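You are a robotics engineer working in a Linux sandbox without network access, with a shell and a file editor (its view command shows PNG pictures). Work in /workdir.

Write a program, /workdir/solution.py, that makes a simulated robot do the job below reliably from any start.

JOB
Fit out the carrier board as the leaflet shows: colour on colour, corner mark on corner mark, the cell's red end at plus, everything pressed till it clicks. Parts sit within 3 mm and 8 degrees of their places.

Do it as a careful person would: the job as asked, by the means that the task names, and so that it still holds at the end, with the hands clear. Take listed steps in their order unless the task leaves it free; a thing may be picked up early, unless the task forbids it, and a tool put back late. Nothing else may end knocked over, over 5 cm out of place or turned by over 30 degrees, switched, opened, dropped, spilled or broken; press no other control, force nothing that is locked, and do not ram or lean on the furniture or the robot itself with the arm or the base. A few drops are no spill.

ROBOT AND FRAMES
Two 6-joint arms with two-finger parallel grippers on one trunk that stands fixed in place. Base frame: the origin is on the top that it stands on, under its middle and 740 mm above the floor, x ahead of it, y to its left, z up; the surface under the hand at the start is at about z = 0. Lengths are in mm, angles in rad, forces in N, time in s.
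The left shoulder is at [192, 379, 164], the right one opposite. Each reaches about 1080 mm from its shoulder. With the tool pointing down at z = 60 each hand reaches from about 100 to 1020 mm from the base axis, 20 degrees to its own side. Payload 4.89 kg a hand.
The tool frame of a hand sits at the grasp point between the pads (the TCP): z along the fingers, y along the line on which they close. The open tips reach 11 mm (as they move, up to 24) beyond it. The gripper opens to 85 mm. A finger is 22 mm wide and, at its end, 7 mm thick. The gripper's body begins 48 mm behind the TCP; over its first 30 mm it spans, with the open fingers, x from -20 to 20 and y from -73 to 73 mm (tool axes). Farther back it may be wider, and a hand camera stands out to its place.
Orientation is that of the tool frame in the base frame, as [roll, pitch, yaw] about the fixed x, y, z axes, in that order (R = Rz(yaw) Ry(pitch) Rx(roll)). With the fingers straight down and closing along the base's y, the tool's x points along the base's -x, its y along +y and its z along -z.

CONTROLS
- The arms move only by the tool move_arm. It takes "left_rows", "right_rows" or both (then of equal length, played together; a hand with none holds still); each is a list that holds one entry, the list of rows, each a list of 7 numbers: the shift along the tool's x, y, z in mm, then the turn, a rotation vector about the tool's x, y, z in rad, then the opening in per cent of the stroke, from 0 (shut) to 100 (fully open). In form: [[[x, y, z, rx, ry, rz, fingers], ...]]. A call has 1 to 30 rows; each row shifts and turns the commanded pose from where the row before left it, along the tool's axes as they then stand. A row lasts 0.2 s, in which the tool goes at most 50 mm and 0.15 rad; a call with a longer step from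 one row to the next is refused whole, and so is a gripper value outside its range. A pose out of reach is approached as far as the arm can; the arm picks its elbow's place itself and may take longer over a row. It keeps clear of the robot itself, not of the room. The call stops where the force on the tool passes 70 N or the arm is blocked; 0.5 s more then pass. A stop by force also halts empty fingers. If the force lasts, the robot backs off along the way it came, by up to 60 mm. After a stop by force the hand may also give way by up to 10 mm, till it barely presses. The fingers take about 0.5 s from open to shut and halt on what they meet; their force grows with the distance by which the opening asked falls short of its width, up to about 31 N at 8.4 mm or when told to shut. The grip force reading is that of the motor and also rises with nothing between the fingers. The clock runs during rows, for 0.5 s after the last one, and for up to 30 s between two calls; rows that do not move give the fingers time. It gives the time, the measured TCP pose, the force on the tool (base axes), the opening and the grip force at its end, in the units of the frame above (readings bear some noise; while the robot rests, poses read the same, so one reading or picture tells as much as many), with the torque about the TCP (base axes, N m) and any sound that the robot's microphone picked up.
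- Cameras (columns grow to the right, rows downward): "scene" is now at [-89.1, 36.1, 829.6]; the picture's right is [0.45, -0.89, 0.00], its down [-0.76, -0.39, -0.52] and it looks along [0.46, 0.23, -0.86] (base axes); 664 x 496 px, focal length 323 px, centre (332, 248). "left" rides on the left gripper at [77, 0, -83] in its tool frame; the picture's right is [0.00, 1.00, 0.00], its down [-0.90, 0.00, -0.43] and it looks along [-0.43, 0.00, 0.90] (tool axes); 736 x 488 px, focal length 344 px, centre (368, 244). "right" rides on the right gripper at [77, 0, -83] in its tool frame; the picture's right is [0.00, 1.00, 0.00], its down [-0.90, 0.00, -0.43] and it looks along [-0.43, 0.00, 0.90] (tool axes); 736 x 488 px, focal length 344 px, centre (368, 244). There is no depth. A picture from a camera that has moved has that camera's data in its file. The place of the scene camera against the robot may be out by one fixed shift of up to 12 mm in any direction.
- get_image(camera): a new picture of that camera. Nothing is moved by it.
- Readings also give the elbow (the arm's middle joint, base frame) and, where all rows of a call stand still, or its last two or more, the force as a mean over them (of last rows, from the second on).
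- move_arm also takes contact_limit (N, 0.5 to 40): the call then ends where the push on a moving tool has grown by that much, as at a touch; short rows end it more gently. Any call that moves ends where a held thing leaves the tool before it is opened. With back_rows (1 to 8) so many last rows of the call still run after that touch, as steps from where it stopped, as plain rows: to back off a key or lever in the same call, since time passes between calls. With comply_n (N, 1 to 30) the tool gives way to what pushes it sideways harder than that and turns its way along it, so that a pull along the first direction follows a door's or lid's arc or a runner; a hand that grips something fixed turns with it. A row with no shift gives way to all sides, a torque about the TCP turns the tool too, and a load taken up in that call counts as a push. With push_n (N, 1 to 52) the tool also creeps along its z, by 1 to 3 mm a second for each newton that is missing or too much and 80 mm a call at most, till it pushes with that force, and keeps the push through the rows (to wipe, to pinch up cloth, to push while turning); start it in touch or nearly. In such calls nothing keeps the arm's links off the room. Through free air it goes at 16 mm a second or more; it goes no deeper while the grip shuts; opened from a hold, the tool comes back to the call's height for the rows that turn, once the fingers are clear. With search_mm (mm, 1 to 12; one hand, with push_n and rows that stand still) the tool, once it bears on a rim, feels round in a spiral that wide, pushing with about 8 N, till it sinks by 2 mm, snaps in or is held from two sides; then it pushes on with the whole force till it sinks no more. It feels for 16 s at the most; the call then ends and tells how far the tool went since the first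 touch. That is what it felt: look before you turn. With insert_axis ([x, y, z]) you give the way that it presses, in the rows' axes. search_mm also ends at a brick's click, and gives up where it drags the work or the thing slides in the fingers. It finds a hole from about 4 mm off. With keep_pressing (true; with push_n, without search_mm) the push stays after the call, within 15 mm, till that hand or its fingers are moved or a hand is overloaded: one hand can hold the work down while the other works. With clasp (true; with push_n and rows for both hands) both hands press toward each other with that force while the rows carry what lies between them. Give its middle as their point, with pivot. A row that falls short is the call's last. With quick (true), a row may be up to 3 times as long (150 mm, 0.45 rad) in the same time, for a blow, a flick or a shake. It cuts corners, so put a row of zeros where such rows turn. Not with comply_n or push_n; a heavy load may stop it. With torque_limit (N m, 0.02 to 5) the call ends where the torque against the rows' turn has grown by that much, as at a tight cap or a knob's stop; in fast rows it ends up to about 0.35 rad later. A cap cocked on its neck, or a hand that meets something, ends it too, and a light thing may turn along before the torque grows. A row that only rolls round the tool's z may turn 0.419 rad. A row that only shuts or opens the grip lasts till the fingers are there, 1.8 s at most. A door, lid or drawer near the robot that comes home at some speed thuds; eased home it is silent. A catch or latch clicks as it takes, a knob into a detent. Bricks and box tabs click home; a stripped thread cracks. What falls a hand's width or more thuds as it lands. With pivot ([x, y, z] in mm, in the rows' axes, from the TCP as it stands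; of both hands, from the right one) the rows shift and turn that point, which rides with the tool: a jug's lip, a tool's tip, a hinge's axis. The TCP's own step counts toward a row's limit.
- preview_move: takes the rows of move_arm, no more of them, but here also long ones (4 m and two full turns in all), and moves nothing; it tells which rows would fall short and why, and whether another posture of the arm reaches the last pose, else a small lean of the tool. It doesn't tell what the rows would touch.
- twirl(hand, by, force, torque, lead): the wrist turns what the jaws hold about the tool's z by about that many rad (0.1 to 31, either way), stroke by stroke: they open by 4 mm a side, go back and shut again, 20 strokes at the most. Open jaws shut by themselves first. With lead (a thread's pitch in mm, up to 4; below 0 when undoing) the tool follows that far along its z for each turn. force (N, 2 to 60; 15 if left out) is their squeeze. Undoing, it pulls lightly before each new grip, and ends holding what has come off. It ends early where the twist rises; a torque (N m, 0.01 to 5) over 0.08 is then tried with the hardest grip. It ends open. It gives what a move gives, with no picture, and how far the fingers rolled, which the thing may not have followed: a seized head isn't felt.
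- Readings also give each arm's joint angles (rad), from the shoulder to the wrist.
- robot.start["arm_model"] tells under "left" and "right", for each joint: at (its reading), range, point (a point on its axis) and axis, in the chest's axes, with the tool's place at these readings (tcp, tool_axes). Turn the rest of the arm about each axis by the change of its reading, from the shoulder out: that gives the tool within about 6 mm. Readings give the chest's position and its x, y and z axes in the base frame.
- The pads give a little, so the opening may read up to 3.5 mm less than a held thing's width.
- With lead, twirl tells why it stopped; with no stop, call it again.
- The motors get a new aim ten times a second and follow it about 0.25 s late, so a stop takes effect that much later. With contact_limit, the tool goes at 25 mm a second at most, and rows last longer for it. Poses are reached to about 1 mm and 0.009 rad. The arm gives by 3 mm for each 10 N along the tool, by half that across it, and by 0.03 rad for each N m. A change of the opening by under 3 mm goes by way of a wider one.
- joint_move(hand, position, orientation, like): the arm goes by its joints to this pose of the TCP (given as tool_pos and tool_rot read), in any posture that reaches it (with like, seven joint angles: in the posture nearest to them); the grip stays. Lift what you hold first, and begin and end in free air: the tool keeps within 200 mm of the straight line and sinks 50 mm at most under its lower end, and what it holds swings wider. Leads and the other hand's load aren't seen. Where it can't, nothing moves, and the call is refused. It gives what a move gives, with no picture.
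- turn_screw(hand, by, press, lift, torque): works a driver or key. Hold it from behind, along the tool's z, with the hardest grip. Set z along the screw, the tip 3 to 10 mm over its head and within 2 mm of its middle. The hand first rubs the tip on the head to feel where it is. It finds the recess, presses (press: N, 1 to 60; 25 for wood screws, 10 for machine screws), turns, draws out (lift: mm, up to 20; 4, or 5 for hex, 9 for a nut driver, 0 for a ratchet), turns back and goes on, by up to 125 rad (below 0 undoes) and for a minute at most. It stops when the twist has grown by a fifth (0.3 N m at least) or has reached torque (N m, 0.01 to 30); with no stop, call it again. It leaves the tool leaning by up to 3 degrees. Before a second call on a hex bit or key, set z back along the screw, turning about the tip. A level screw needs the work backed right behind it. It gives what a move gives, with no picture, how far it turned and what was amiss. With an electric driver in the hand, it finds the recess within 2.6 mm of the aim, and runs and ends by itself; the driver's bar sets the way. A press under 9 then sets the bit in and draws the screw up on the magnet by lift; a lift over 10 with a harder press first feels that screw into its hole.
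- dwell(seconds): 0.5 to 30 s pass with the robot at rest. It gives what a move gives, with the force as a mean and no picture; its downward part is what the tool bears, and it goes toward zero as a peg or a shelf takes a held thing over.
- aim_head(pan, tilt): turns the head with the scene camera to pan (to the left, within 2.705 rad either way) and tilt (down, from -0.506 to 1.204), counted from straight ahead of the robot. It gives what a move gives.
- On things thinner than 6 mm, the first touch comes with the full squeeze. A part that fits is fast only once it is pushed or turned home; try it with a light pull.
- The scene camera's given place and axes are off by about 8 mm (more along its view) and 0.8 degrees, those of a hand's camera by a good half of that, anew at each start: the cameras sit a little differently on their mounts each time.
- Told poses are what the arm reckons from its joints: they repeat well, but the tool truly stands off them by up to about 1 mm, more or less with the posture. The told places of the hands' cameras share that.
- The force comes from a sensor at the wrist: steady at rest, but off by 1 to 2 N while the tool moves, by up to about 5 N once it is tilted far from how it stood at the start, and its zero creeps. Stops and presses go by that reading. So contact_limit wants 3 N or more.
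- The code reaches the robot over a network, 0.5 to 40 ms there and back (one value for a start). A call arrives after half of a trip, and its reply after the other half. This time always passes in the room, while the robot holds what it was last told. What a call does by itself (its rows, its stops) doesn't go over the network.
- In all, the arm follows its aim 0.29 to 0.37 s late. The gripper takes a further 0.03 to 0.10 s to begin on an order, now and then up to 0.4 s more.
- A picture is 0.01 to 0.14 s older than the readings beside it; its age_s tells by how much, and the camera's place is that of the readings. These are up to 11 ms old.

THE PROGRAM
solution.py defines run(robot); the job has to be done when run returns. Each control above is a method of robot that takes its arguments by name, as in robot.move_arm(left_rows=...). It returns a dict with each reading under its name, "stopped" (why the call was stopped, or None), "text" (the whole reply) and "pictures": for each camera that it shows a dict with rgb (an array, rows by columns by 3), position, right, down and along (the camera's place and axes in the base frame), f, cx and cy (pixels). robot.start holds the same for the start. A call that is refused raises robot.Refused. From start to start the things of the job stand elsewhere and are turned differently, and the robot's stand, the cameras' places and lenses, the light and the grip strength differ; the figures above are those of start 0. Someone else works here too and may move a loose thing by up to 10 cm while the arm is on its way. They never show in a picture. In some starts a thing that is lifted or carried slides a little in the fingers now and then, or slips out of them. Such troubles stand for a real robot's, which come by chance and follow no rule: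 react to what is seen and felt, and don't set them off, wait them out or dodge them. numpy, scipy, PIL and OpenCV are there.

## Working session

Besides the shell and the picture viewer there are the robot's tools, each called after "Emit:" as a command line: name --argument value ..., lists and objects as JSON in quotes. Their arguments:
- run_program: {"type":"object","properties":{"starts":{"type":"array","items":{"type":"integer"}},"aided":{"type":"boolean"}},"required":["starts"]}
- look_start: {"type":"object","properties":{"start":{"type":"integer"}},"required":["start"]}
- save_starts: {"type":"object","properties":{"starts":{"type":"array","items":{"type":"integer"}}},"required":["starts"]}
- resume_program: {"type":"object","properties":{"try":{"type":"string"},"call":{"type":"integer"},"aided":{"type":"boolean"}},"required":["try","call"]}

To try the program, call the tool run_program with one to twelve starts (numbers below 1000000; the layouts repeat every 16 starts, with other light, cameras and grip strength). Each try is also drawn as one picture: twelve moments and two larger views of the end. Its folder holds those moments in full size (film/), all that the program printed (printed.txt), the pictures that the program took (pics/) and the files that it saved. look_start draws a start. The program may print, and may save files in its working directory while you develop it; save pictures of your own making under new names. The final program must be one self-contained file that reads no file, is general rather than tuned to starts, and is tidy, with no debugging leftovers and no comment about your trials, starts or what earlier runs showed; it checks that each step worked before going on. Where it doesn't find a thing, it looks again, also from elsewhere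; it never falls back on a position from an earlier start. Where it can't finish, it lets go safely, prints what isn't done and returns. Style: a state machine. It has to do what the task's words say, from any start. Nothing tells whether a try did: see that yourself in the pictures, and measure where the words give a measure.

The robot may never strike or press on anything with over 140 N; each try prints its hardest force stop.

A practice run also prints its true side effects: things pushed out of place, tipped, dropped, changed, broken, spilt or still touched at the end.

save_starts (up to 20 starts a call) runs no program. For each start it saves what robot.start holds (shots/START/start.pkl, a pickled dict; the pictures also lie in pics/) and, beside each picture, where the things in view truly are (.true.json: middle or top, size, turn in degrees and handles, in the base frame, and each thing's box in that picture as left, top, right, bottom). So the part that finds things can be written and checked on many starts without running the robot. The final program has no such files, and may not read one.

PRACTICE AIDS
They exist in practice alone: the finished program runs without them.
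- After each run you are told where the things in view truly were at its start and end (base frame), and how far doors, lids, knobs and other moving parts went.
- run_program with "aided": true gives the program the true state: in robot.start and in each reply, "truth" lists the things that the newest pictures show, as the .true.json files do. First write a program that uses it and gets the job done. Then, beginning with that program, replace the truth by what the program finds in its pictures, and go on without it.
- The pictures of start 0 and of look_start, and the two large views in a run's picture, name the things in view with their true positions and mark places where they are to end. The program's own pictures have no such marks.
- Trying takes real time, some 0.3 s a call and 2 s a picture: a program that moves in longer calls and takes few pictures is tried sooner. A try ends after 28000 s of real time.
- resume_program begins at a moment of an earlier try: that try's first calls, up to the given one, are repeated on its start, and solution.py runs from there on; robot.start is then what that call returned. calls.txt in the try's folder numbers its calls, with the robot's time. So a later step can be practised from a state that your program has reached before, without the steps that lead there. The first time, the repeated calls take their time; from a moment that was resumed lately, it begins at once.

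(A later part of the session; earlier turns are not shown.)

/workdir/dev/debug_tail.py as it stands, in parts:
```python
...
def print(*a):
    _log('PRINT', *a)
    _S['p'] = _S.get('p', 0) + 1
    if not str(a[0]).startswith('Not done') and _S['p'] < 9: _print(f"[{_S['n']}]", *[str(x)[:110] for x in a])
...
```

Emit:
run_program --starts '[216,217,218,219,220,221,222,223,224,225,226,227]' --aided false

```text
start 216: the program ran to its end; ended at 1149 s after 777 calls; force stops 0; side effects: none; picture: runs/041_start216/film.png
truly, at the start (base frame, mm): green carrier board middle [381.0, -57.0, 18.0], turned -93.0 degrees; teal radio module middle [324.0, 286.0, 11.0], turned 66.0 degrees; black processor module middle [462.0, 233.0, 11.0], turned 48.0 degrees; blue display module middle [657.0, 283.0, 7.0], turned 9.0 degrees; purple motion sensor module middle [167.0, 35.0, 6.0], turned 29.0 degrees; red pulse sensor module middle [311.0, 423.0, 6.0], turned 79.0 degrees; white charging module middle [220.0, 109.0, 9.0], turned -59.0 degrees; yellow clock module middle [233.0, 311.0, 10.0], turned 163.0 degrees; orange vibration module middle [568.0, 269.0, 7.0], turned 25.0 degrees; grey buzzer module middle [485.0, 331.0, 14.0], turned -58.0 degrees; green terminal block middle [526.0, -229.0, 10.0], turned 93.0 degrees; green terminal block middle [437.0, -238.0, 10.0], turned 152.0 degrees; knurled silver knob middle [294.0, -274.0, 12.0], turned 113.0 degrees; knurled silver knob middle [203.0, -529.0, 8.0], turned -126.0 degrees; blue lithium cell middle [468.0, -295.0, 11.0], turned 118.0 degrees; test board leaflet middle [657.0, -5.0, 133.0], turned -91.0 degrees
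truly, at the end (base frame, mm): green carrier board middle [381.0, -57.0, 18.0], turned -93.0 degrees; teal radio module middle [438.0, 47.0, 25.0], turned -92.0 degrees; black processor module middle [434.0, -7.0, 25.0], turned -92.0 degrees; blue display module middle [433.0, -71.0, 25.0], turned -93.0 degrees; purple motion sensor module middle [430.0, -129.0, 24.0], turned -93.0 degrees; red pulse sensor module middle [428.0, -175.0, 25.0], turned -93.0 degrees; white charging module middle [380.0, 49.0, 25.0], turned -92.0 degrees; yellow clock module middle [374.0, -87.0, 25.0], turned -94.0 degrees; orange vibration module middle [372.0, -131.0, 25.0], turned -93.0 degrees; grey buzzer module middle [370.0, -172.0, 28.0], turned -92.0 degrees; green terminal block middle [324.0, 60.0, 29.0], turned 87.0 degrees; green terminal block middle [323.0, 22.0, 29.0], turned -93.0 degrees; knurled silver knob middle [321.0, -22.0, 33.0], turned 154.0 degrees; knurled silver knob middle [319.0, -60.0, 33.0], turned -52.0 degrees; blue lithium cell middle [377.0, -19.0, 29.0], turned -93.0 degrees; knob tray middle [370.0, -370.0, 6.0], turned -90.0 degrees
pick: the right arm finds no clear way
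pick: the right arm finds no clear way
pick: the right arm finds no clear way
pick: the right arm finds no clear way
pick: the right arm finds no clear way
pick: the left arm finds no clear way
pick: the right arm finds no clear way

start 217: the program ran to its end; ended at 938 s after 576 calls; force stops 0; side effects: none; picture: runs/041_start217/film.png
truly, at the start (base frame, mm): green carrier board middle [371.0, 132.0, 18.0], turned -89.0 degrees; teal radio module middle [428.0, 395.0, 11.0], turned 29.0 degrees; black processor module middle [346.0, 433.0, 11.0], turned -147.0 degrees; blue display module middle [198.0, 257.0, 7.0], turned 175.0 degrees; purple motion sensor module middle [321.0, 325.0, 10.0], turned 92.0 degrees; red pulse sensor module middle [452.0, 468.0, 10.0], turned -72.0 degrees; yellow clock module middle [177.0, 608.0, 7.0], turned -2.0 degrees; orange vibration module middle [524.0, 342.0, 9.0], turned -130.0 degrees; green terminal block middle [516.0, 187.0, 10.0], turned -7.0 degrees; green terminal block middle [410.0, -232.0, 14.0], turned 138.0 degrees; knurled silver knob middle [253.0, -108.0, 12.0], turned 143.0 degrees; knurled silver knob middle [201.0, 22.0, 8.0], turned 113.0 degrees; red button cap middle [580.0, -138.0, 5.0], turned -33.0 degrees; blue lithium cell middle [474.0, -208.0, 11.0], turned 92.0 degrees; test board leaflet middle [658.0, 116.0, 133.0], turned -89.0 degrees; knob tray middle [374.0, -158.0, 6.0], turned -88.0 degrees
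truly, at the end (base frame, mm): green carrier board middle [371.0, 132.0, 18.0], turned -89.0 degrees; teal radio module middle [422.0, 238.0, 25.0], turned -88.0 degrees; black processor module middle [421.0, 184.0, 25.0], turned -89.0 degrees; blue display module middle [423.0, 120.0, 25.0], turned -89.0 degrees; purple motion sensor module middle [424.0, 62.0, 24.0], turned -89.0 degrees; red pulse sensor module middle [425.0, 16.0, 25.0], turned -89.0 degrees; white charging module middle [364.0, 238.0, 25.0], turned -90.0 degrees; yellow clock module middle [366.0, 102.0, 25.0], turned -89.0 degrees; orange vibration module middle [366.0, 58.0, 25.0], turned -88.0 degrees; grey buzzer module middle [367.0, 16.0, 28.0], turned -89.0 degrees; green terminal block middle [308.0, 207.0, 29.0], turned -89.0 degrees; green terminal block middle [307.0, 245.0, 29.0], turned -89.0 degrees; knurled silver knob middle [309.0, 125.0, 33.0], turned 174.0 degrees; knurled silver knob middle [308.0, 163.0, 33.0], turned 143.0 degrees; yellow button cap middle [310.0, 63.0, 28.0], turned -55.0 degrees; blue button cap middle [310.0, 37.0, 28.0], turned 83.0 degrees

start 218: the program ran to its end; ended at 1133 s after 675 calls; force stops 0; side effects: none; picture: runs/041_start218/film.png
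truly, at the start (base frame, mm): green carrier board middle [377.0, -124.0, 18.0], turned -180.0 degrees; teal radio module middle [228.0, 27.0, 7.0], turned -74.0 degrees; black processor module middle [472.0, 310.0, 11.0], turned -170.0 degrees; blue display module middle [387.0, 20.0, 7.0], turned -22.0 degrees; purple motion sensor module middle [244.0, 329.0, 10.0], turned -95.0 degrees; red pulse sensor module middle [154.0, 171.0, 6.0], turned 122.0 degrees; white charging module middle [232.0, 90.0, 7.0], turned -22.0 degrees; yellow clock module middle [626.0, 251.0, 7.0], turned -102.0 degrees; orange vibration module middle [427.0, 178.0, 11.0], turned 29.0 degrees; grey buzzer module middle [294.0, 208.0, 14.0], turned 7.0 degrees; green terminal block middle [534.0, -280.0, 10.0], turned 87.0 degrees; green terminal block middle [390.0, -281.0, 14.0], turned 155.0 degrees; knurled silver knob middle [270.0, -379.0, 12.0], turned 175.0 degrees; blue button cap middle [498.0, -358.0, 9.0], turned -114.0 degrees; blue lithium cell middle [601.0, -340.0, 7.0], turned 7.0 degrees; test board leaflet middle [650.0, -13.0, 133.0], turned -90.0 degrees
truly, at the end (base frame, mm): green carrier board middle [376.0, -124.0, 18.0], turned -180.0 degrees; teal radio module middle [483.0, -175.0, 25.0], turned -180.0 degrees; black processor module middle [429.0, -173.0, 25.0], turned -179.0 degrees; blue display module middle [365.0, -176.0, 25.0], turned -180.0 degrees; purple motion sensor module middle [307.0, -176.0, 24.0], turned -179.0 degrees; red pulse sensor module middle [261.0, -177.0, 25.0], turned -179.0 degrees; white charging module middle [482.0, -117.0, 25.0], turned -179.0 degrees; yellow clock module middle [346.0, -118.0, 25.0], turned -180.0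 degrees; orange vibration module middle [302.0, -119.0, 25.0], turned -180.0 degrees; grey buzzer module middle [260.0, -118.0, 28.0], turned -179.0 degrees; green terminal block middle [452.0, -61.0, 29.0], turned -180.0 degrees; green terminal block middle [490.0, -61.0, 29.0], turned -179.0 degrees; knurled silver knob middle [370.0, -62.0, 33.0], turned -155.0 degrees; knurled silver knob middle [408.0, -62.0, 33.0], turned -167.0 degrees; yellow button cap middle [308.0, -62.0, 28.0], turned -133.0 degrees; blue lithium cell middle [414.0, -118.0, 29.0], turned -179.0 degrees
insert: the display does not enter its socket
The pulse sensor slipped out of the fingers.
pick: the fingers closed to 17.2 mm on a part of 22 mm

start 219: the program ran to its end; ended at 1082 s after 615 calls; force stops 0; side effects: none; picture: runs/041_start219/film.png
truly, at the start (base frame, mm): green carrier board middle [380.0, 30.0, 18.0], turned -90.0 degrees; teal radio module middle [253.0, -7.0, 7.0], turned 100.0 degrees; black processor module middle [170.0, 73.0, 7.0], turned -166.0 degrees; blue display module middle [414.0, 325.0, 11.0], turned -81.0 degrees; red pulse sensor module middle [285.0, 260.0, 10.0], turned 58.0 degrees; white charging module middle [395.0, 415.0, 11.0], turned 159.0 degrees; yellow clock module middle [507.0, 129.0, 7.0], turned -18.0 degrees; orange vibration module middle [549.0, 314.0, 7.0], turned -58.0 degrees; grey buzzer module middle [565.0, 373.0, 10.0], turned -77.0 degrees; green terminal block middle [439.0, -336.0, 14.0], turned -79.0 degrees; green terminal block middle [149.0, -237.0, 10.0], turned 148.0 degrees; knurled silver knob middle [515.0, 7.0, 8.0], turned -175.0 degrees; knurled silver knob middle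 [330.0, -354.0, 12.0], turned 85.0 degrees; green button cap middle [624.0, -199.0, 5.0], turned -85.0 degrees; blue lithium cell middle [557.0, -312.0, 7.0], turned -153.0 degrees; test board leaflet middle [649.0, 42.0, 133.0], turned -86.0 degrees
truly, at the end (base frame, mm): green carrier board middle [380.0, 30.0, 18.0], turned -90.0 degrees; teal radio module middle [432.0, 136.0, 25.0], turned -90.0 degrees; black processor module middle [430.0, 82.0, 25.0], turned -90.0 degrees; blue display module middle [432.0, 18.0, 25.0], turned -90.0 degrees; purple motion sensor module middle [432.0, -40.0, 24.0], turned -90.0 degrees; red pulse sensor module middle [431.0, -86.0, 25.0], turned -90.0 degrees; white charging module middle [374.0, 136.0, 25.0], turned -90.0 degrees; yellow clock module middle [374.0, 0.0, 25.0], turned -90.0 degrees; orange vibration module middle [374.0, -44.0, 25.0], turned -90.0 degrees; grey buzzer module middle [374.0, -86.0, 28.0], turned -90.0 degrees; green terminal block middle [318.0, 144.0, 29.0], turned -91.0 degrees; green terminal block middle [318.0, 106.0, 29.0], turned -90.0 degrees; knurled silver knob middle [318.0, 62.0, 33.0], turned 171.0 degrees; knurled silver knob middle [318.0, 24.0, 33.0], turned 143.0 degrees; red button cap middle [318.0, -12.0, 28.0], turned -174.0 degrees; yellow button cap middle [318.0, -38.0, 28.0], turned 155.0 degrees
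pick: the fingers closed to 17.3 mm on a part of 22 mm

start 220: the program ran to its end; ended at 1106 s after 615 calls; force stops 0; side effects: none; picture: runs/041_start220/film.png
truly, at the start (base frame, mm): green carrier board middle [311.0, -87.0, 18.0], turned 164.0 degrees; teal radio module middle [515.0, -123.0, 7.0], turned 26.0 degrees; black processor module middle [288.0, 111.0, 10.0], turned -100.0 degrees; blue display module middle [587.0, 276.0, 7.0], turned 30.0 degrees; purple motion sensor module middle [169.0, 113.0, 6.0], turned 158.0 degrees; red pulse sensor module middle [307.0, 403.0, 6.0], turned 0.0 degrees; white charging module middle [170.0, 207.0, 7.0], turned -38.0 degrees; yellow clock module middle [404.0, 80.0, 7.0], turned 51.0 degrees; orange vibration module middle [198.0, 346.0, 7.0], turned 53.0 degrees; grey buzzer module middle [334.0, 304.0, 14.0], turned 154.0 degrees; green terminal block middle [525.0, -212.0, 10.0], turned 46.0 degrees; green terminal block middle [444.0, -341.0, 14.0], turned 49.0 degrees; knurled silver knob middle [365.0, -279.0, 12.0], turned -164.0 degrees; blue button cap middle [483.0, -281.0, 9.0], turned 52.0 degrees; blue lithium cell middle [385.0, -354.0, 11.0], turned -23.0 degrees; module tray middle [370.0, 230.0, 6.0], turned -90.0 degrees
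truly, at the end (base frame, mm): green carrier board middle [311.0, -87.0, 18.0], turned 164.0 degrees; teal radio module middle [399.0, -165.0, 25.0], turned 164.0 degrees; black processor module middle [347.0, -149.0, 25.0], turned 164.0 degrees; blue display module middle [285.0, -134.0, 25.0], turned 164.0 degrees; purple motion sensor module middle [229.0, -117.0, 24.0], turned 164.0 degrees; red pulse sensor module middle [185.0, -105.0, 25.0], turned 163.0 degrees; white charging module middle [414.0, -110.0, 25.0], turned 164.0 degrees; yellow clock module middle [283.0, -73.0, 25.0], turned 164.0 degrees; orange vibration module middle [241.0, -61.0, 25.0], turned 163.0 degrees; grey buzzer module middle [201.0, -49.0, 28.0], turned 164.0 degrees; green terminal block middle [401.0, -48.0, 29.0], turned 164.0 degrees; knurled silver knob middle [359.0, -36.0, 33.0], turned -135.0 degrees; knurled silver knob middle [322.0, -25.0, 33.0], turned -72.0 degrees; yellow button cap middle [262.0, -8.0, 28.0], turned -23.0 degrees; blue button cap middle [237.0, -2.0, 28.0], turned 72.0 degrees; green button cap middle [212.0, 6.0, 28.0], turned -68.0 degrees

start 221: the program ran to its end; ended at 988 s after 598 calls; force stops 0; side effects: none; picture: runs/041_start221/film.png
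truly, at the start (base frame, mm): green carrier board middle [312.0, 77.0, 18.0], turned -176.0 degrees; teal radio module middle [485.0, 280.0, 11.0], turned -65.0 degrees; black processor module middle [652.0, 316.0, 7.0], turned -4.0 degrees; blue display module middle [157.0, 248.0, 7.0], turned -129.0 degrees; purple motion sensor module middle [355.0, 258.0, 10.0], turned 142.0 degrees; red pulse sensor module middle [372.0, 412.0, 10.0], turned -120.0 degrees; white charging module middle [508.0, 161.0, 7.0], turned -155.0 degrees; orange vibration module middle [415.0, 311.0, 11.0], turned 85.0 degrees; grey buzzer module middle [529.0, 217.0, 10.0], turned -126.0 degrees; green terminal block middle [213.0, -261.0, 10.0], turned -6.0 degrees; green terminal block middle [406.0, -378.0, 14.0], turned -154.0 degrees; knurled silver knob middle [276.0, -90.0, 8.0], turned 124.0 degrees; knurled silver knob middle [423.0, -194.0, 12.0], turned -12.0 degrees; red button cap middle [193.0, -138.0, 5.0], turned -74.0 degrees; yellow button cap middle [507.0, -14.0, 5.0], turned -59.0 degrees; blue button cap middle [478.0, -176.0, 9.0], turned -83.0 degrees
truly, at the end (base frame, mm): green carrier board middle [312.0, 77.0, 18.0], turned -176.0 degrees; teal radio module middle [421.0, 33.0, 25.0], turned -176.0 degrees; black processor module middle [367.0, 31.0, 25.0], turned -176.0 degrees; blue display module middle [304.0, 24.0, 25.0], turned -176.0 degrees; purple motion sensor module middle [246.0, 20.0, 24.0], turned -176.0 degrees; red pulse sensor module middle [200.0, 16.0, 25.0], turned -176.0 degrees; white charging module middle [417.0, 91.0, 25.0], turned -175.0 degrees; yellow clock module middle [282.0, 80.0, 25.0], turned -176.0 degrees;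 orange vibration module middle [238.0, 77.0, 25.0], turned -176.0 degrees; grey buzzer module middle [196.0, 74.0, 28.0], turned -177.0 degrees; green terminal block middle [421.0, 147.0, 29.0], turned 4.0 degrees; green terminal block middle [383.0, 144.0, 29.0], turned -176.0 degrees; knurled silver knob middle [339.0, 141.0, 33.0], turned 132.0 degrees; knurled silver knob middle [301.0, 138.0, 33.0], turned 28.0 degrees; yellow button cap middle [240.0, 134.0, 28.0], turned -29.0 degrees; blue button cap middle [214.0, 132.0, 28.0], turned -27.0 degrees

start 222: the program ran to its end; ended at 1121 s after 631 calls; force stops 0; side effects: none; picture: runs/041_start222/film.png
truly, at the start (base frame, mm): green carrier board middle [287.0, 20.0, 18.0], turned -89.0 degrees; teal radio module middle [367.0, 429.0, 11.0], turned 174.0 degrees; black processor module middle [149.0, 140.0, 7.0], turned 5.0 degrees; blue display module middle [287.0, 391.0, 11.0], turned 52.0 degrees; purple motion sensor module middle [262.0, 241.0, 10.0], turned -118.0 degrees; red pulse sensor module middle [463.0, 264.0, 6.0], turned -51.0 degrees; yellow clock module middle [471.0, 400.0, 7.0], turned -69.0 degrees; orange vibration module middle [90.0, 204.0, 7.0], turned 98.0 degrees; grey buzzer module middle [82.0, 130.0, 10.0], turned 166.0 degrees; green terminal block middle [117.0, -144.0, 10.0], turned 161.0 degrees; knurled silver knob middle [128.0, -49.0, 8.0], turned 132.0 degrees; knurled silver knob middle [390.0, -283.0, 12.0], turned 85.0 degrees; blue lithium cell middle [347.0, -335.0, 11.0], turned 75.0 degrees; test board leaflet middle [542.0, -42.0, 133.0], turned -88.0 degrees; knob tray middle [270.0, -270.0, 6.0], turned -90.0 degrees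; module tray middle [270.0, 330.0, 6.0], turned -90.0 degrees
truly, at the end (base frame, mm): green carrier board middle [287.0, 20.0, 18.0], turned -89.0 degrees; teal radio module middle [337.0, 127.0, 25.0], turned -89.0 degrees; black processor module middle [336.0, 73.0, 25.0], turned -89.0 degrees; blue display module middle [340.0, 9.0, 25.0], turned -89.0 degrees; purple motion sensor module middle [340.0, -49.0, 24.0], turned -89.0 degrees; red pulse sensor module middle [341.0, -95.0, 25.0], turned -89.0 degrees; white charging module middle [279.0, 126.0, 25.0], turned -89.0 degrees; yellow clock module middle [282.0, -10.0, 25.0], turned -88.0 degrees; orange vibration module middle [282.0, -54.0, 25.0], turned -89.0 degrees; grey buzzer module middle [283.0, -96.0, 28.0], turned -89.0 degrees; green terminal block middle [224.0, 95.0, 29.0], turned -89.0 degrees; green terminal block middle [223.0, 133.0, 29.0], turned 91.0 degrees; knurled silver knob middle [224.0, 51.0, 33.0], turned 153.0 degrees; knurled silver knob middle [225.0, 13.0, 33.0], turned 131.0 degrees; red button cap middle [226.0, -23.0, 28.0], turned -122.0 degrees; yellow button cap middle [227.0, -49.0, 28.0], turned 52.0 degrees

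start 223: the program ran to its end; ended at 954 s after 599 calls; force stops 0; side effects: none; picture: runs/041_start223/film.png
truly, at the start (base frame, mm): green carrier board middle [380.0, -20.0, 18.0], turned -90.0 degrees; teal radio module middle [283.0, 266.0, 11.0], turned -134.0 degrees; black processor module middle [426.0, 358.0, 11.0], turned -78.0 degrees; blue display module middle [163.0, 204.0, 7.0], turned 10.0 degrees; purple motion sensor module middle [254.0, 134.0, 6.0], turned 32.0 degrees; red pulse sensor module middle [516.0, 96.0, 6.0], turned 151.0 degrees; white charging module middle [319.0, 417.0, 8.0], turned -127.0 degrees; orange vibration module middle [538.0, 315.0, 7.0], turned 95.0 degrees; grey buzzer module middle [404.0, 202.0, 14.0], turned 55.0 degrees; green terminal block middle [399.0, -391.0, 14.0], turned -13.0 degrees; knurled silver knob middle [516.0, -166.0, 8.0], turned -172.0 degrees; red button cap middle [433.0, -497.0, 5.0], turned -61.0 degrees; blue button cap middle [504.0, -73.0, 5.0], turned 46.0 degrees; blue lithium cell middle [466.0, -226.0, 11.0], turned -148.0 degrees; test board leaflet middle [651.0, -65.0, 133.0], turned -91.0 degrees; module tray middle [370.0, 280.0, 6.0], turned -90.0 degrees
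truly, at the end (base frame, mm): green carrier board middle [380.0, -20.0, 18.0], turned -90.0 degrees; teal radio module middle [432.0, 86.0, 25.0], turned -90.0 degrees; black processor module middle [430.0, 32.0, 25.0], turned -89.0 degrees; blue display module middle [432.0, -32.0, 25.0], turned -90.0 degrees; purple motion sensor module middle [432.0, -90.0, 24.0], turned -90.0 degrees; red pulse sensor module middle [432.0, -136.0, 25.0], turned -90.0 degrees; white charging module middle [374.0, 86.0, 25.0], turned -89.0 degrees; yellow clock module middle [374.0, -50.0, 25.0], turned -90.0 degrees; orange vibration module middle [374.0, -94.0, 25.0], turned -90.0 degrees; grey buzzer module middle [374.0, -136.0, 29.0], turned -91.0 degrees; green terminal block middle [318.0, 94.0, 29.0], turned 90.0 degrees; green terminal block middle [318.0, 56.0, 29.0], turned 90.0 degrees; knurled silver knob middle [318.0, 12.0, 33.0], turned -145.0 degrees; knurled silver knob middle [318.0, -26.0, 33.0], turned 30.0 degrees; blue lithium cell middle [374.0, 18.0, 29.0], turned -91.0 degrees; knob tray middle [370.0, -320.0, 6.0], turned -90.0 degrees
pick: the fingers closed to 24.8 mm on a part of 30 mm

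start 224: the program ran to its end; ended at 1046 s after 639 calls; force stops 0; side effects: none; picture: runs/041_start224/film.png
truly, at the start (base frame, mm): green carrier board middle [502.0, 318.0, 18.0], turned -135.0 degrees; teal radio module middle [423.0, 443.0, 7.0], turned -24.0 degrees; black processor module middle [780.0, 579.0, 11.0], turned 92.0 degrees; blue display module middle [819.0, 710.0, 7.0], turned -167.0 degrees; purple motion sensor module middle [476.0, 678.0, 6.0], turned -157.0 degrees; red pulse sensor module middle [935.0, 406.0, 6.0], turned -153.0 degrees; white charging module middle [644.0, 591.0, 11.0], turned 45.0 degrees; yellow clock module middle [891.0, 351.0, 7.0], turned 5.0 degrees; orange vibration module middle [729.0, 654.0, 11.0], turned -25.0 degrees; grey buzzer module middle [446.0, 541.0, 10.0], turned -162.0 degrees; green terminal block middle [187.0, -59.0, 10.0], turned -123.0 degrees; green terminal block middle [314.0, 41.0, 14.0], turned -71.0 degrees; knurled silver knob middle [23.0, 180.0, 8.0], turned 44.0 degrees; knurled silver knob middle [273.0, -29.0, 12.0], turned 26.0 degrees; red button cap middle [570.0, 199.0, 5.0], turned -73.0 degrees; blue button cap middle [499.0, 143.0, 5.0], turned -173.0 degrees
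truly, at the end (base frame, mm): green carrier board middle [502.0, 318.0, 18.0], turned -135.0 degrees; teal radio module middle [614.0, 357.0, 25.0], turned -135.0 degrees; black processor module middle [575.0, 319.0, 25.0], turned -135.0 degrees; blue display module middle [531.0, 273.0, 25.0], turned -135.0 degrees; purple motion sensor module middle [490.0, 232.0, 24.0], turned -135.0 degrees; red pulse sensor module middle [457.0, 200.0, 25.0], turned -135.0 degrees; white charging module middle [573.0, 397.0, 25.0], turned -135.0 degrees; yellow clock module middle [477.0, 301.0, 25.0], turned -135.0 degrees; orange vibration module middle [446.0, 270.0, 25.0], turned -134.0 degrees; grey buzzer module middle [416.0, 241.0, 28.0], turned -136.0 degrees; green terminal block middle [539.0, 443.0, 29.0], turned 45.0 degrees; green terminal block middle [512.0, 416.0, 29.0], turned 45.0 degrees; knurled silver knob middle [481.0, 385.0, 33.0], turned -36.0 degrees; knurled silver knob middle [454.0, 358.0, 33.0], turned 31.0 degrees; red button cap middle [429.0, 333.0, 28.0], turned -7.0 degrees; yellow button cap middle [410.0, 314.0, 28.0], turned 174.0 degrees

start 225: the program ran to its end; ended at 1079 s after 649 calls; force stops 0; side effects: none; picture: runs/041_start225/film.png
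truly, at the start (base frame, mm): green carrier board middle [382.0, -59.0, 18.0], turned -89.0 degrees; teal radio module middle [575.0, 209.0, 7.0], turned -133.0 degrees; black processor module middle [221.0, 81.0, 7.0], turned -75.0 degrees; blue display module middle [372.0, 422.0, 7.0], turned -111.0 degrees; purple motion sensor module middle [303.0, 300.0, 10.0], turned -124.0 degrees; red pulse sensor module middle [516.0, -64.0, 6.0], turned 74.0 degrees; white charging module middle [202.0, 10.0, 7.0], turned -62.0 degrees; yellow clock module middle [155.0, 210.0, 7.0], turned 116.0 degrees; orange vibration module middle [205.0, 287.0, 7.0], turned 75.0 degrees; grey buzzer module middle [333.0, 145.0, 14.0], turned 36.0 degrees; green terminal block middle [348.0, -312.0, 14.0], turned 15.0 degrees; knurled silver knob middle [429.0, -363.0, 12.0], turned 142.0 degrees; blue button cap middle [514.0, -205.0, 5.0], turned 163.0 degrees; blue lithium cell middle [555.0, -329.0, 7.0], turned 85.0 degrees; test board leaflet middle [662.0, -64.0, 133.0], turned -88.0 degrees; module tray middle [370.0, 230.0, 6.0], turned -90.0 degrees
truly, at the end (base frame, mm): green carrier board middle [382.0, -59.0, 18.0], turned -89.0 degrees; teal radio module middle [432.0, 48.0, 25.0], turned -88.0 degrees; black processor module middle [431.0, -6.0, 25.0], turned -89.0 degrees; blue display module middle [434.0, -70.0, 25.0], turned -89.0 degrees; purple motion sensor module middle [435.0, -128.0, 24.0], turned -89.0 degrees; red pulse sensor module middle [436.0, -174.0, 25.0], turned -89.0 degrees; white charging module middle [374.0, 47.0, 25.0], turned -89.0 degrees; yellow clock module middle [377.0, -89.0, 25.0], turned -90.0 degrees; orange vibration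 module middle [378.0, -133.0, 25.0], turned -89.0 degrees; grey buzzer module middle [378.0, -175.0, 28.0], turned -89.0 degrees; green terminal block middle [318.0, 54.0, 29.0], turned 91.0 degrees; green terminal block middle [319.0, 16.0, 29.0], turned -89.0 degrees; knurled silver knob middle [319.0, -28.0, 33.0], turned -159.0 degrees; knurled silver knob middle [320.0, -66.0, 33.0], turned -172.0 degrees; red button cap middle [321.0, -102.0, 28.0], turned -14.0 degrees; yellow button cap middle [321.0, -128.0, 28.0], turned 63.0 degrees
pick: the fingers closed to 41.2 mm on a part of 46 mm
The pulse sensor slipped out of the fingers.

start 226: the program ran to its end; ended at 1035 s after 624 calls; force stops 0; side effects: none; picture: runs/041_start226/film.png
truly, at the start (base frame, mm): green carrier board middle [380.0, -66.0, 18.0], turned -98.0 degrees; teal radio module middle [296.0, 293.0, 11.0], turned -177.0 degrees; blue display module middle [162.0, 142.0, 7.0], turned 30.0 degrees; purple motion sensor module middle [196.0, -84.0, 6.0], turned -60.0 degrees; red pulse sensor module middle [586.0, 305.0, 6.0], turned -64.0 degrees; white charging module middle [233.0, 7.0, 7.0], turned 75.0 degrees; yellow clock module middle [266.0, 164.0, 11.0], turned 86.0 degrees; orange vibration module middle [85.0, 274.0, 7.0], turned 107.0 degrees; grey buzzer module middle [399.0, 183.0, 14.0], turned -58.0 degrees; green terminal block middle [327.0, -266.0, 14.0], turned 47.0 degrees; knurled silver knob middle [395.0, -268.0, 12.0], turned 144.0 degrees; red button cap middle [438.0, -368.0, 9.0], turned -155.0 degrees; blue lithium cell middle [486.0, -279.0, 11.0], turned 68.0 degrees; test board leaflet middle [655.0, -122.0, 133.0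], turned -91.0 degrees; knob tray middle [370.0, -370.0, 6.0], turned -90.0 degrees; module tray middle [370.0, 230.0, 6.0], turned -90.0 degrees
truly, at the end (base frame, mm): green carrier board middle [380.0, -67.0, 18.0], turned -98.0 degrees; teal radio module middle [446.0, 32.0, 25.0], turned -98.0 degrees; black processor module middle [436.0, -22.0, 25.0], turned -98.0 degrees; blue display module middle [430.0, -85.0, 25.0], turned -98.0 degrees; purple motion sensor module middle [422.0, -143.0, 24.0], turned -97.0 degrees; red pulse sensor module middle [416.0, -188.0, 25.0], turned -97.0 degrees; white charging module middle [389.0, 39.0, 25.0], turned -98.0 degrees; yellow clock module middle [370.0, -95.0, 25.0], turned -99.0 degrees; orange vibration module middle [365.0, -139.0, 25.0], turned -97.0 degrees; grey buzzer module middle [358.0, -181.0, 28.0], turned -98.0 degrees; green terminal block middle [334.0, 55.0, 29.0], turned -98.0 degrees; green terminal block middle [329.0, 17.0, 29.0], turned 82.0 degrees; knurled silver knob middle [318.0, -64.0, 33.0], turned 179.0 degrees; knurled silver knob middle [323.0, -27.0, 33.0], turned -109.0 degrees; red button cap middle [313.0, -100.0, 28.0], turned -111.0 degrees; yellow button cap middle [310.0, -126.0, 28.0], turned 106.0 degrees
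The yellow cap slipped out of the fingers.

start 227: the program ran to its end; ended at 1301 s after 733 calls; force stops 0; side effects: none; picture: runs/041_start227/film.png
truly, at the start (base frame, mm): green carrier board middle [316.0, 529.0, 18.0], turned -144.0 degrees; teal radio module middle [230.0, 798.0, 10.0], turned -11.0 degrees; black processor module middle [274.0, 739.0, 11.0], turned 102.0 degrees; blue display module middle [390.0, 815.0, 11.0], turned 150.0 degrees; red pulse sensor module middle [461.0, 872.0, 10.0], turned 84.0 degrees; yellow clock module middle [484.0, 944.0, 10.0], turned 89.0 degrees; grey buzzer module middle [325.0, 883.0, 14.0], turned 30.0 degrees; green terminal block middle [497.0, 228.0, 14.0], turned -115.0 degrees; green terminal block middle [520.0, 281.0, 10.0], turned 97.0 degrees; knurled silver knob middle [123.0, 172.0, 8.0], turned -141.0 degrees; knurled silver knob middle [346.0, 145.0, 12.0], turned 165.0 degrees; red button cap middle [533.0, 403.0, 5.0], turned 17.0 degrees; yellow button cap middle [270.0, 197.0, 9.0], turned -25.0 degrees; blue button cap middle [490.0, 162.0, 9.0], turned -73.0 degrees; blue lithium cell middle [392.0, 325.0, 11.0], turned 40.0 degrees; test board leaflet middle [654.0, 530.0, 133.0], turned -90.0 degrees
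truly, at the end (base frame, mm): green carrier board middle [316.0, 529.0, 18.0], turned -144.0 degrees; teal radio module middle [432.0, 550.0, 25.0], turned -144.0 degrees; black processor module middle [387.0, 520.0, 25.0], turned -144.0 degrees; blue display module middle [337.0, 480.0, 25.0], turned -144.0 degrees; purple motion sensor module middle [290.0, 446.0, 24.0], turned -144.0 degrees; white charging module middle [398.0, 596.0, 25.0], turned -144.0 degrees; yellow clock module middle [288.0, 516.0, 25.0], turned -144.0 degrees; orange vibration module middle [253.0, 490.0, 25.0], turned -144.0 degrees; grey buzzer module middle [219.0, 465.0, 28.0], turned -144.0 degrees; green terminal block middle [371.0, 647.0, 29.0], turned 36.0 degrees; green terminal block middle [340.0, 624.0, 29.0], turned -144.0 degrees; knurled silver knob middle [305.0, 598.0, 33.0], turned -33.0 degrees; knurled silver knob middle [274.0, 575.0, 33.0], turned -109.0 degrees; red button cap middle [245.0, 554.0, 28.0], turned -173.0 degrees; yellow button cap middle [224.0, 539.0, 28.0], turned 63.0 degrees; blue button cap middle [203.0, 523.0, 28.0], turned 138.0 degrees
The radio slipped out of the fingers.
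The buzzer slipped out of the fingers.
```

```bash
cd /workdir/dev && cat lastpics.py capsrow2.py; python lastpics.py 041 && cp ../pics/a.png ../pics/last041.png; python capsrow2.py 041 && cp ../pics/a.png ../pics/caps041.png; ls -la ../pics/*041.png; for d in ../runs/041_*; do echo $d; cat $d/printed.txt; done
```

```text
exec(open('lib.py').read())
ims=[]
for d in sorted(glob.glob(f'/workdir/runs/{sys.argv[1]}*')):
    fs=sorted(glob.glob(d+'/pics/*.png'),key=lambda f:int(os.path.basename(f).split('_')[0]))
    print(d[-8:],len(fs),os.path.basename(fs[-1]),end='; ')
    im=cv2.imread(fs[-1])[:,:,::-1].copy()[:400,60:676]; im=cv2.resize(im,None,fx=.85,fy=.85,interpolation=cv2.INTER_AREA); cv2.putText(im,d[-3:],(5,22),0,.8,(255,255,0),2); ims.append(im)
mont(ims,3,'a')
from capsrow import *
ims=[]
for d in sorted(glob.glob(f'/workdir/runs/{sys.argv[1]}*')):
    st=int(re.findall(r'start(\d+)',d)[0]); x,y,a=B[st%16]; b=Pose.flat(x,y,18,np.radians(a))
    if len(sys.argv)>2 and str(st) not in sys.argv[2:]: continue
    fs=sorted(glob.glob(d+'/pics/*.png'),key=lambda f:-int(os.path.basename(f).split('_')[0]))
    vs=[load(f) for f in fs[:45]]
    for k,x,y in STEPS[13:]:
        c=b((x,y,14)); r=32 if k is CELL else 16
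        v=next(v for v in vs if (lambda u:25<u[0]<711 and 22<u[1]<262)(v.project(c)) and 50<v.camera.local(c)[2]<260)
        im=np.clip(v.sample(v.project(b(grid(x+np.linspace(-r,r,110),y-np.linspace(-r,r,110),10))),.3)*1.3,0,255).astype(np.uint8); cv2.putText(im,str(st),(2,12),0,.45,(255,255,0),1); ims.append(im)
mont(ims,10,'a')
start216 151 825_right.png; start217 119 622_right.png; start218 136 723_right.png; start219 126 662_right.png; start220 125 661_right.png; start221 122 642_right.png; start222 122 679_right.png; start223 124 642_right.png; start224 127 687_left.png; start225 132 696_right.png; start226 126 673_right.png; start227 140 783_left.png; -rw-r--r-- 1 agent agent 1030852 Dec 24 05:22 ../pics/caps041.png
-rw-r--r-- 1 agent agent 3039725 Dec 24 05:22 ../pics/last041.png
../runs/041_start216
pick: the right arm finds no clear way
pick: the right arm finds no clear way
pick: the right arm finds no clear way
pick: the right arm finds no clear way
pick: the right arm finds no clear way
pick: the left arm finds no clear way
pick: the right arm finds no clear way
../runs/041_start217
../runs/041_start218
insert: the display does not enter its socket
The pulse sensor slipped out of the fingers.
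pick: the fingers closed to 17.2 mm on a part of 22 mm
../runs/041_start219
pick: the fingers closed to 17.3 mm on a part of 22 mm
../runs/041_start220
../runs/041_start221
../runs/041_start222
../runs/041_start223
pick: the fingers closed to 24.8 mm on a part of 30 mm
../runs/041_start224
../runs/041_start225
pick: the fingers closed to 41.2 mm on a part of 46 mm
The pulse sensor slipped out of the fingers.
../runs/041_start226
The yellow cap slipped out of the fingers.
../runs/041_start227
The radio slipped out of the fingers.
The buzzer slipped out of the fingers.
```

View /workdir/pics/last041.png

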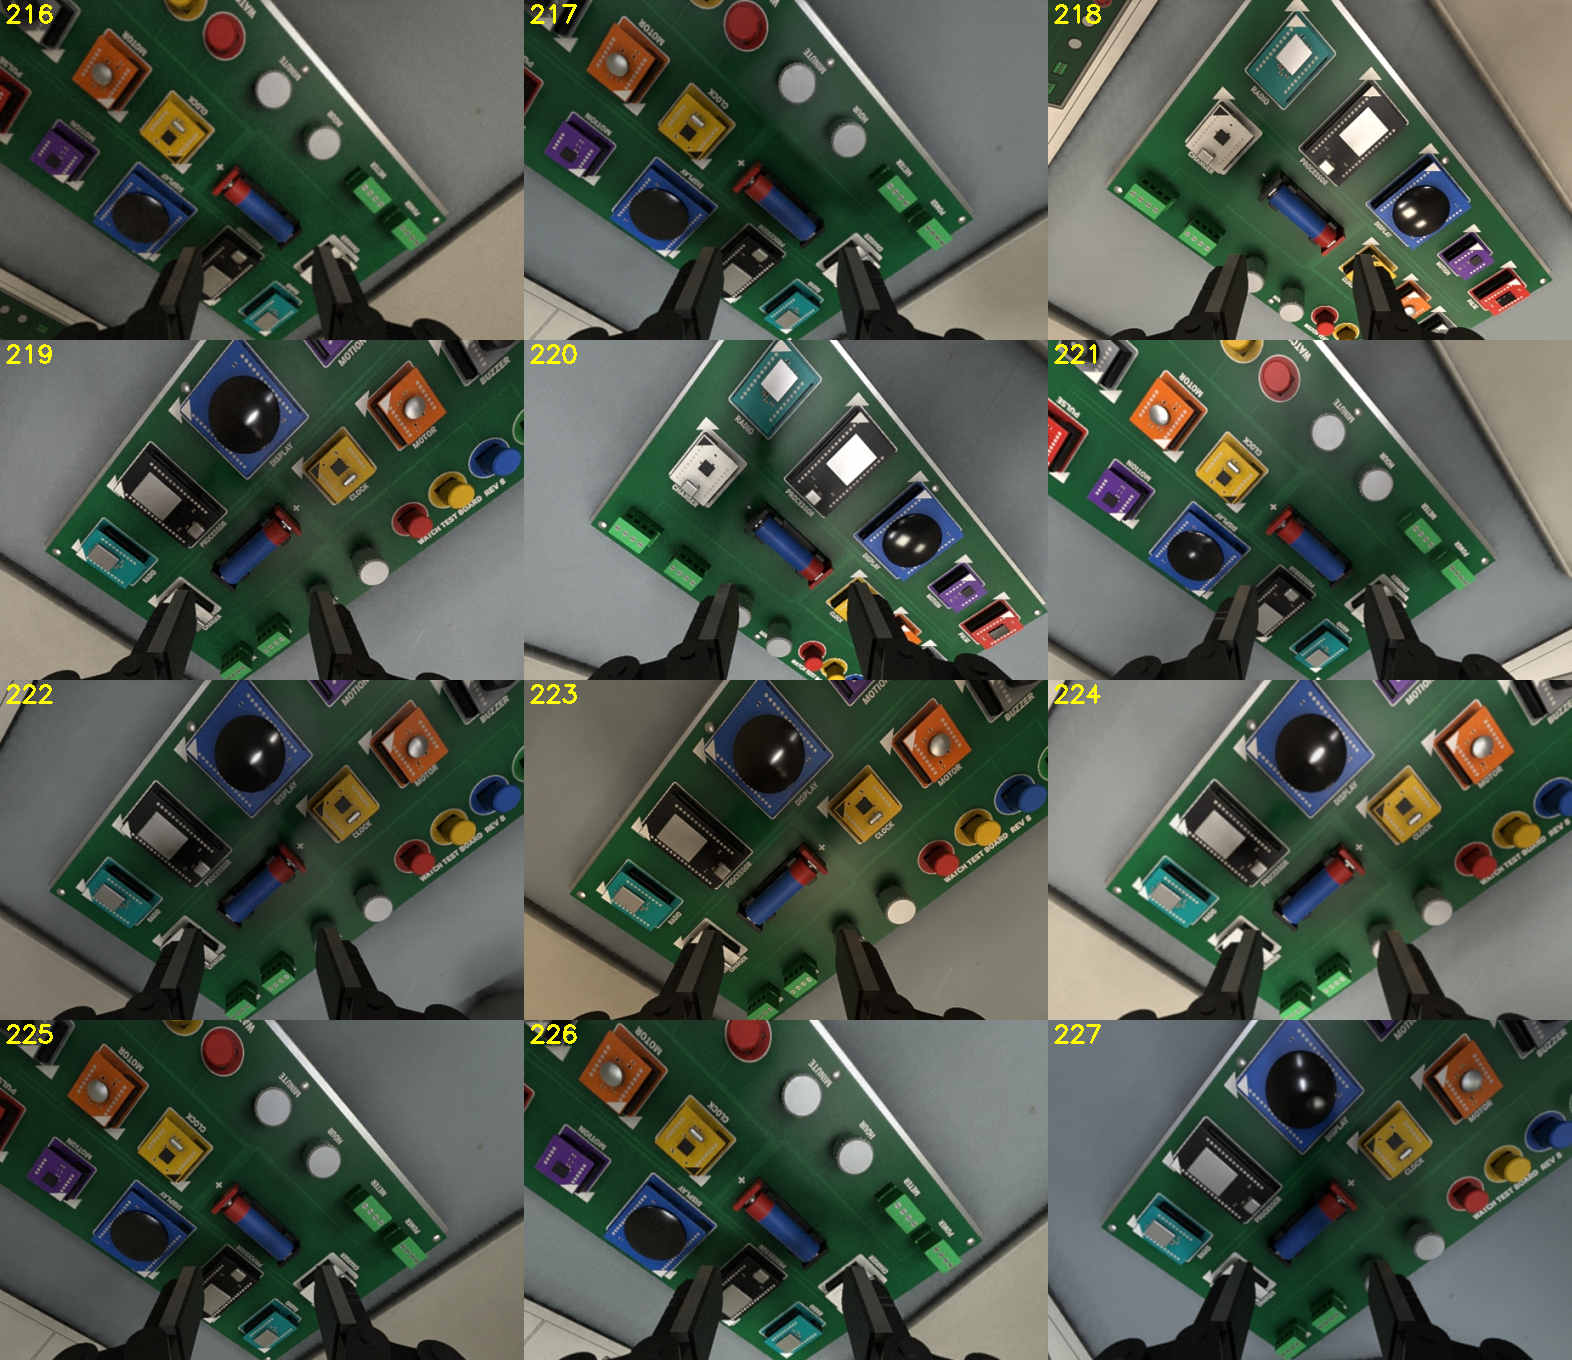

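View /workdir/pics/caps041.png

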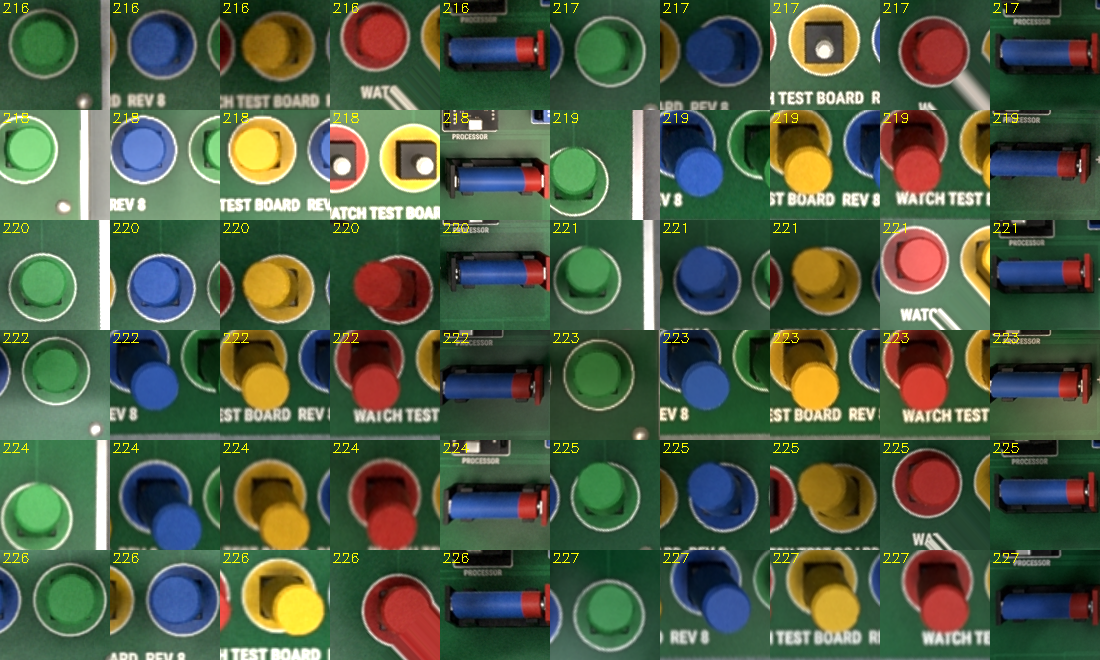

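```bash
cd /workdir && ls runs/041_start218/film/ && python - <<'E'
import cv2,glob,numpy as np
for s in (217,218):
    im=cv2.imread(f'runs/041_start{s}/film.png'); print(im.shape)
E
```

```text
00_0s.png
01_46s.png
02_76s.png
03_148s.png
04_210s.png
05_259s.png
06_369s.png
07_459s.png
08_640s.png
09_884s.png
10_981s.png
11_1133s.png
(1000, 1280, 3)
(1000, 1280, 3)
```

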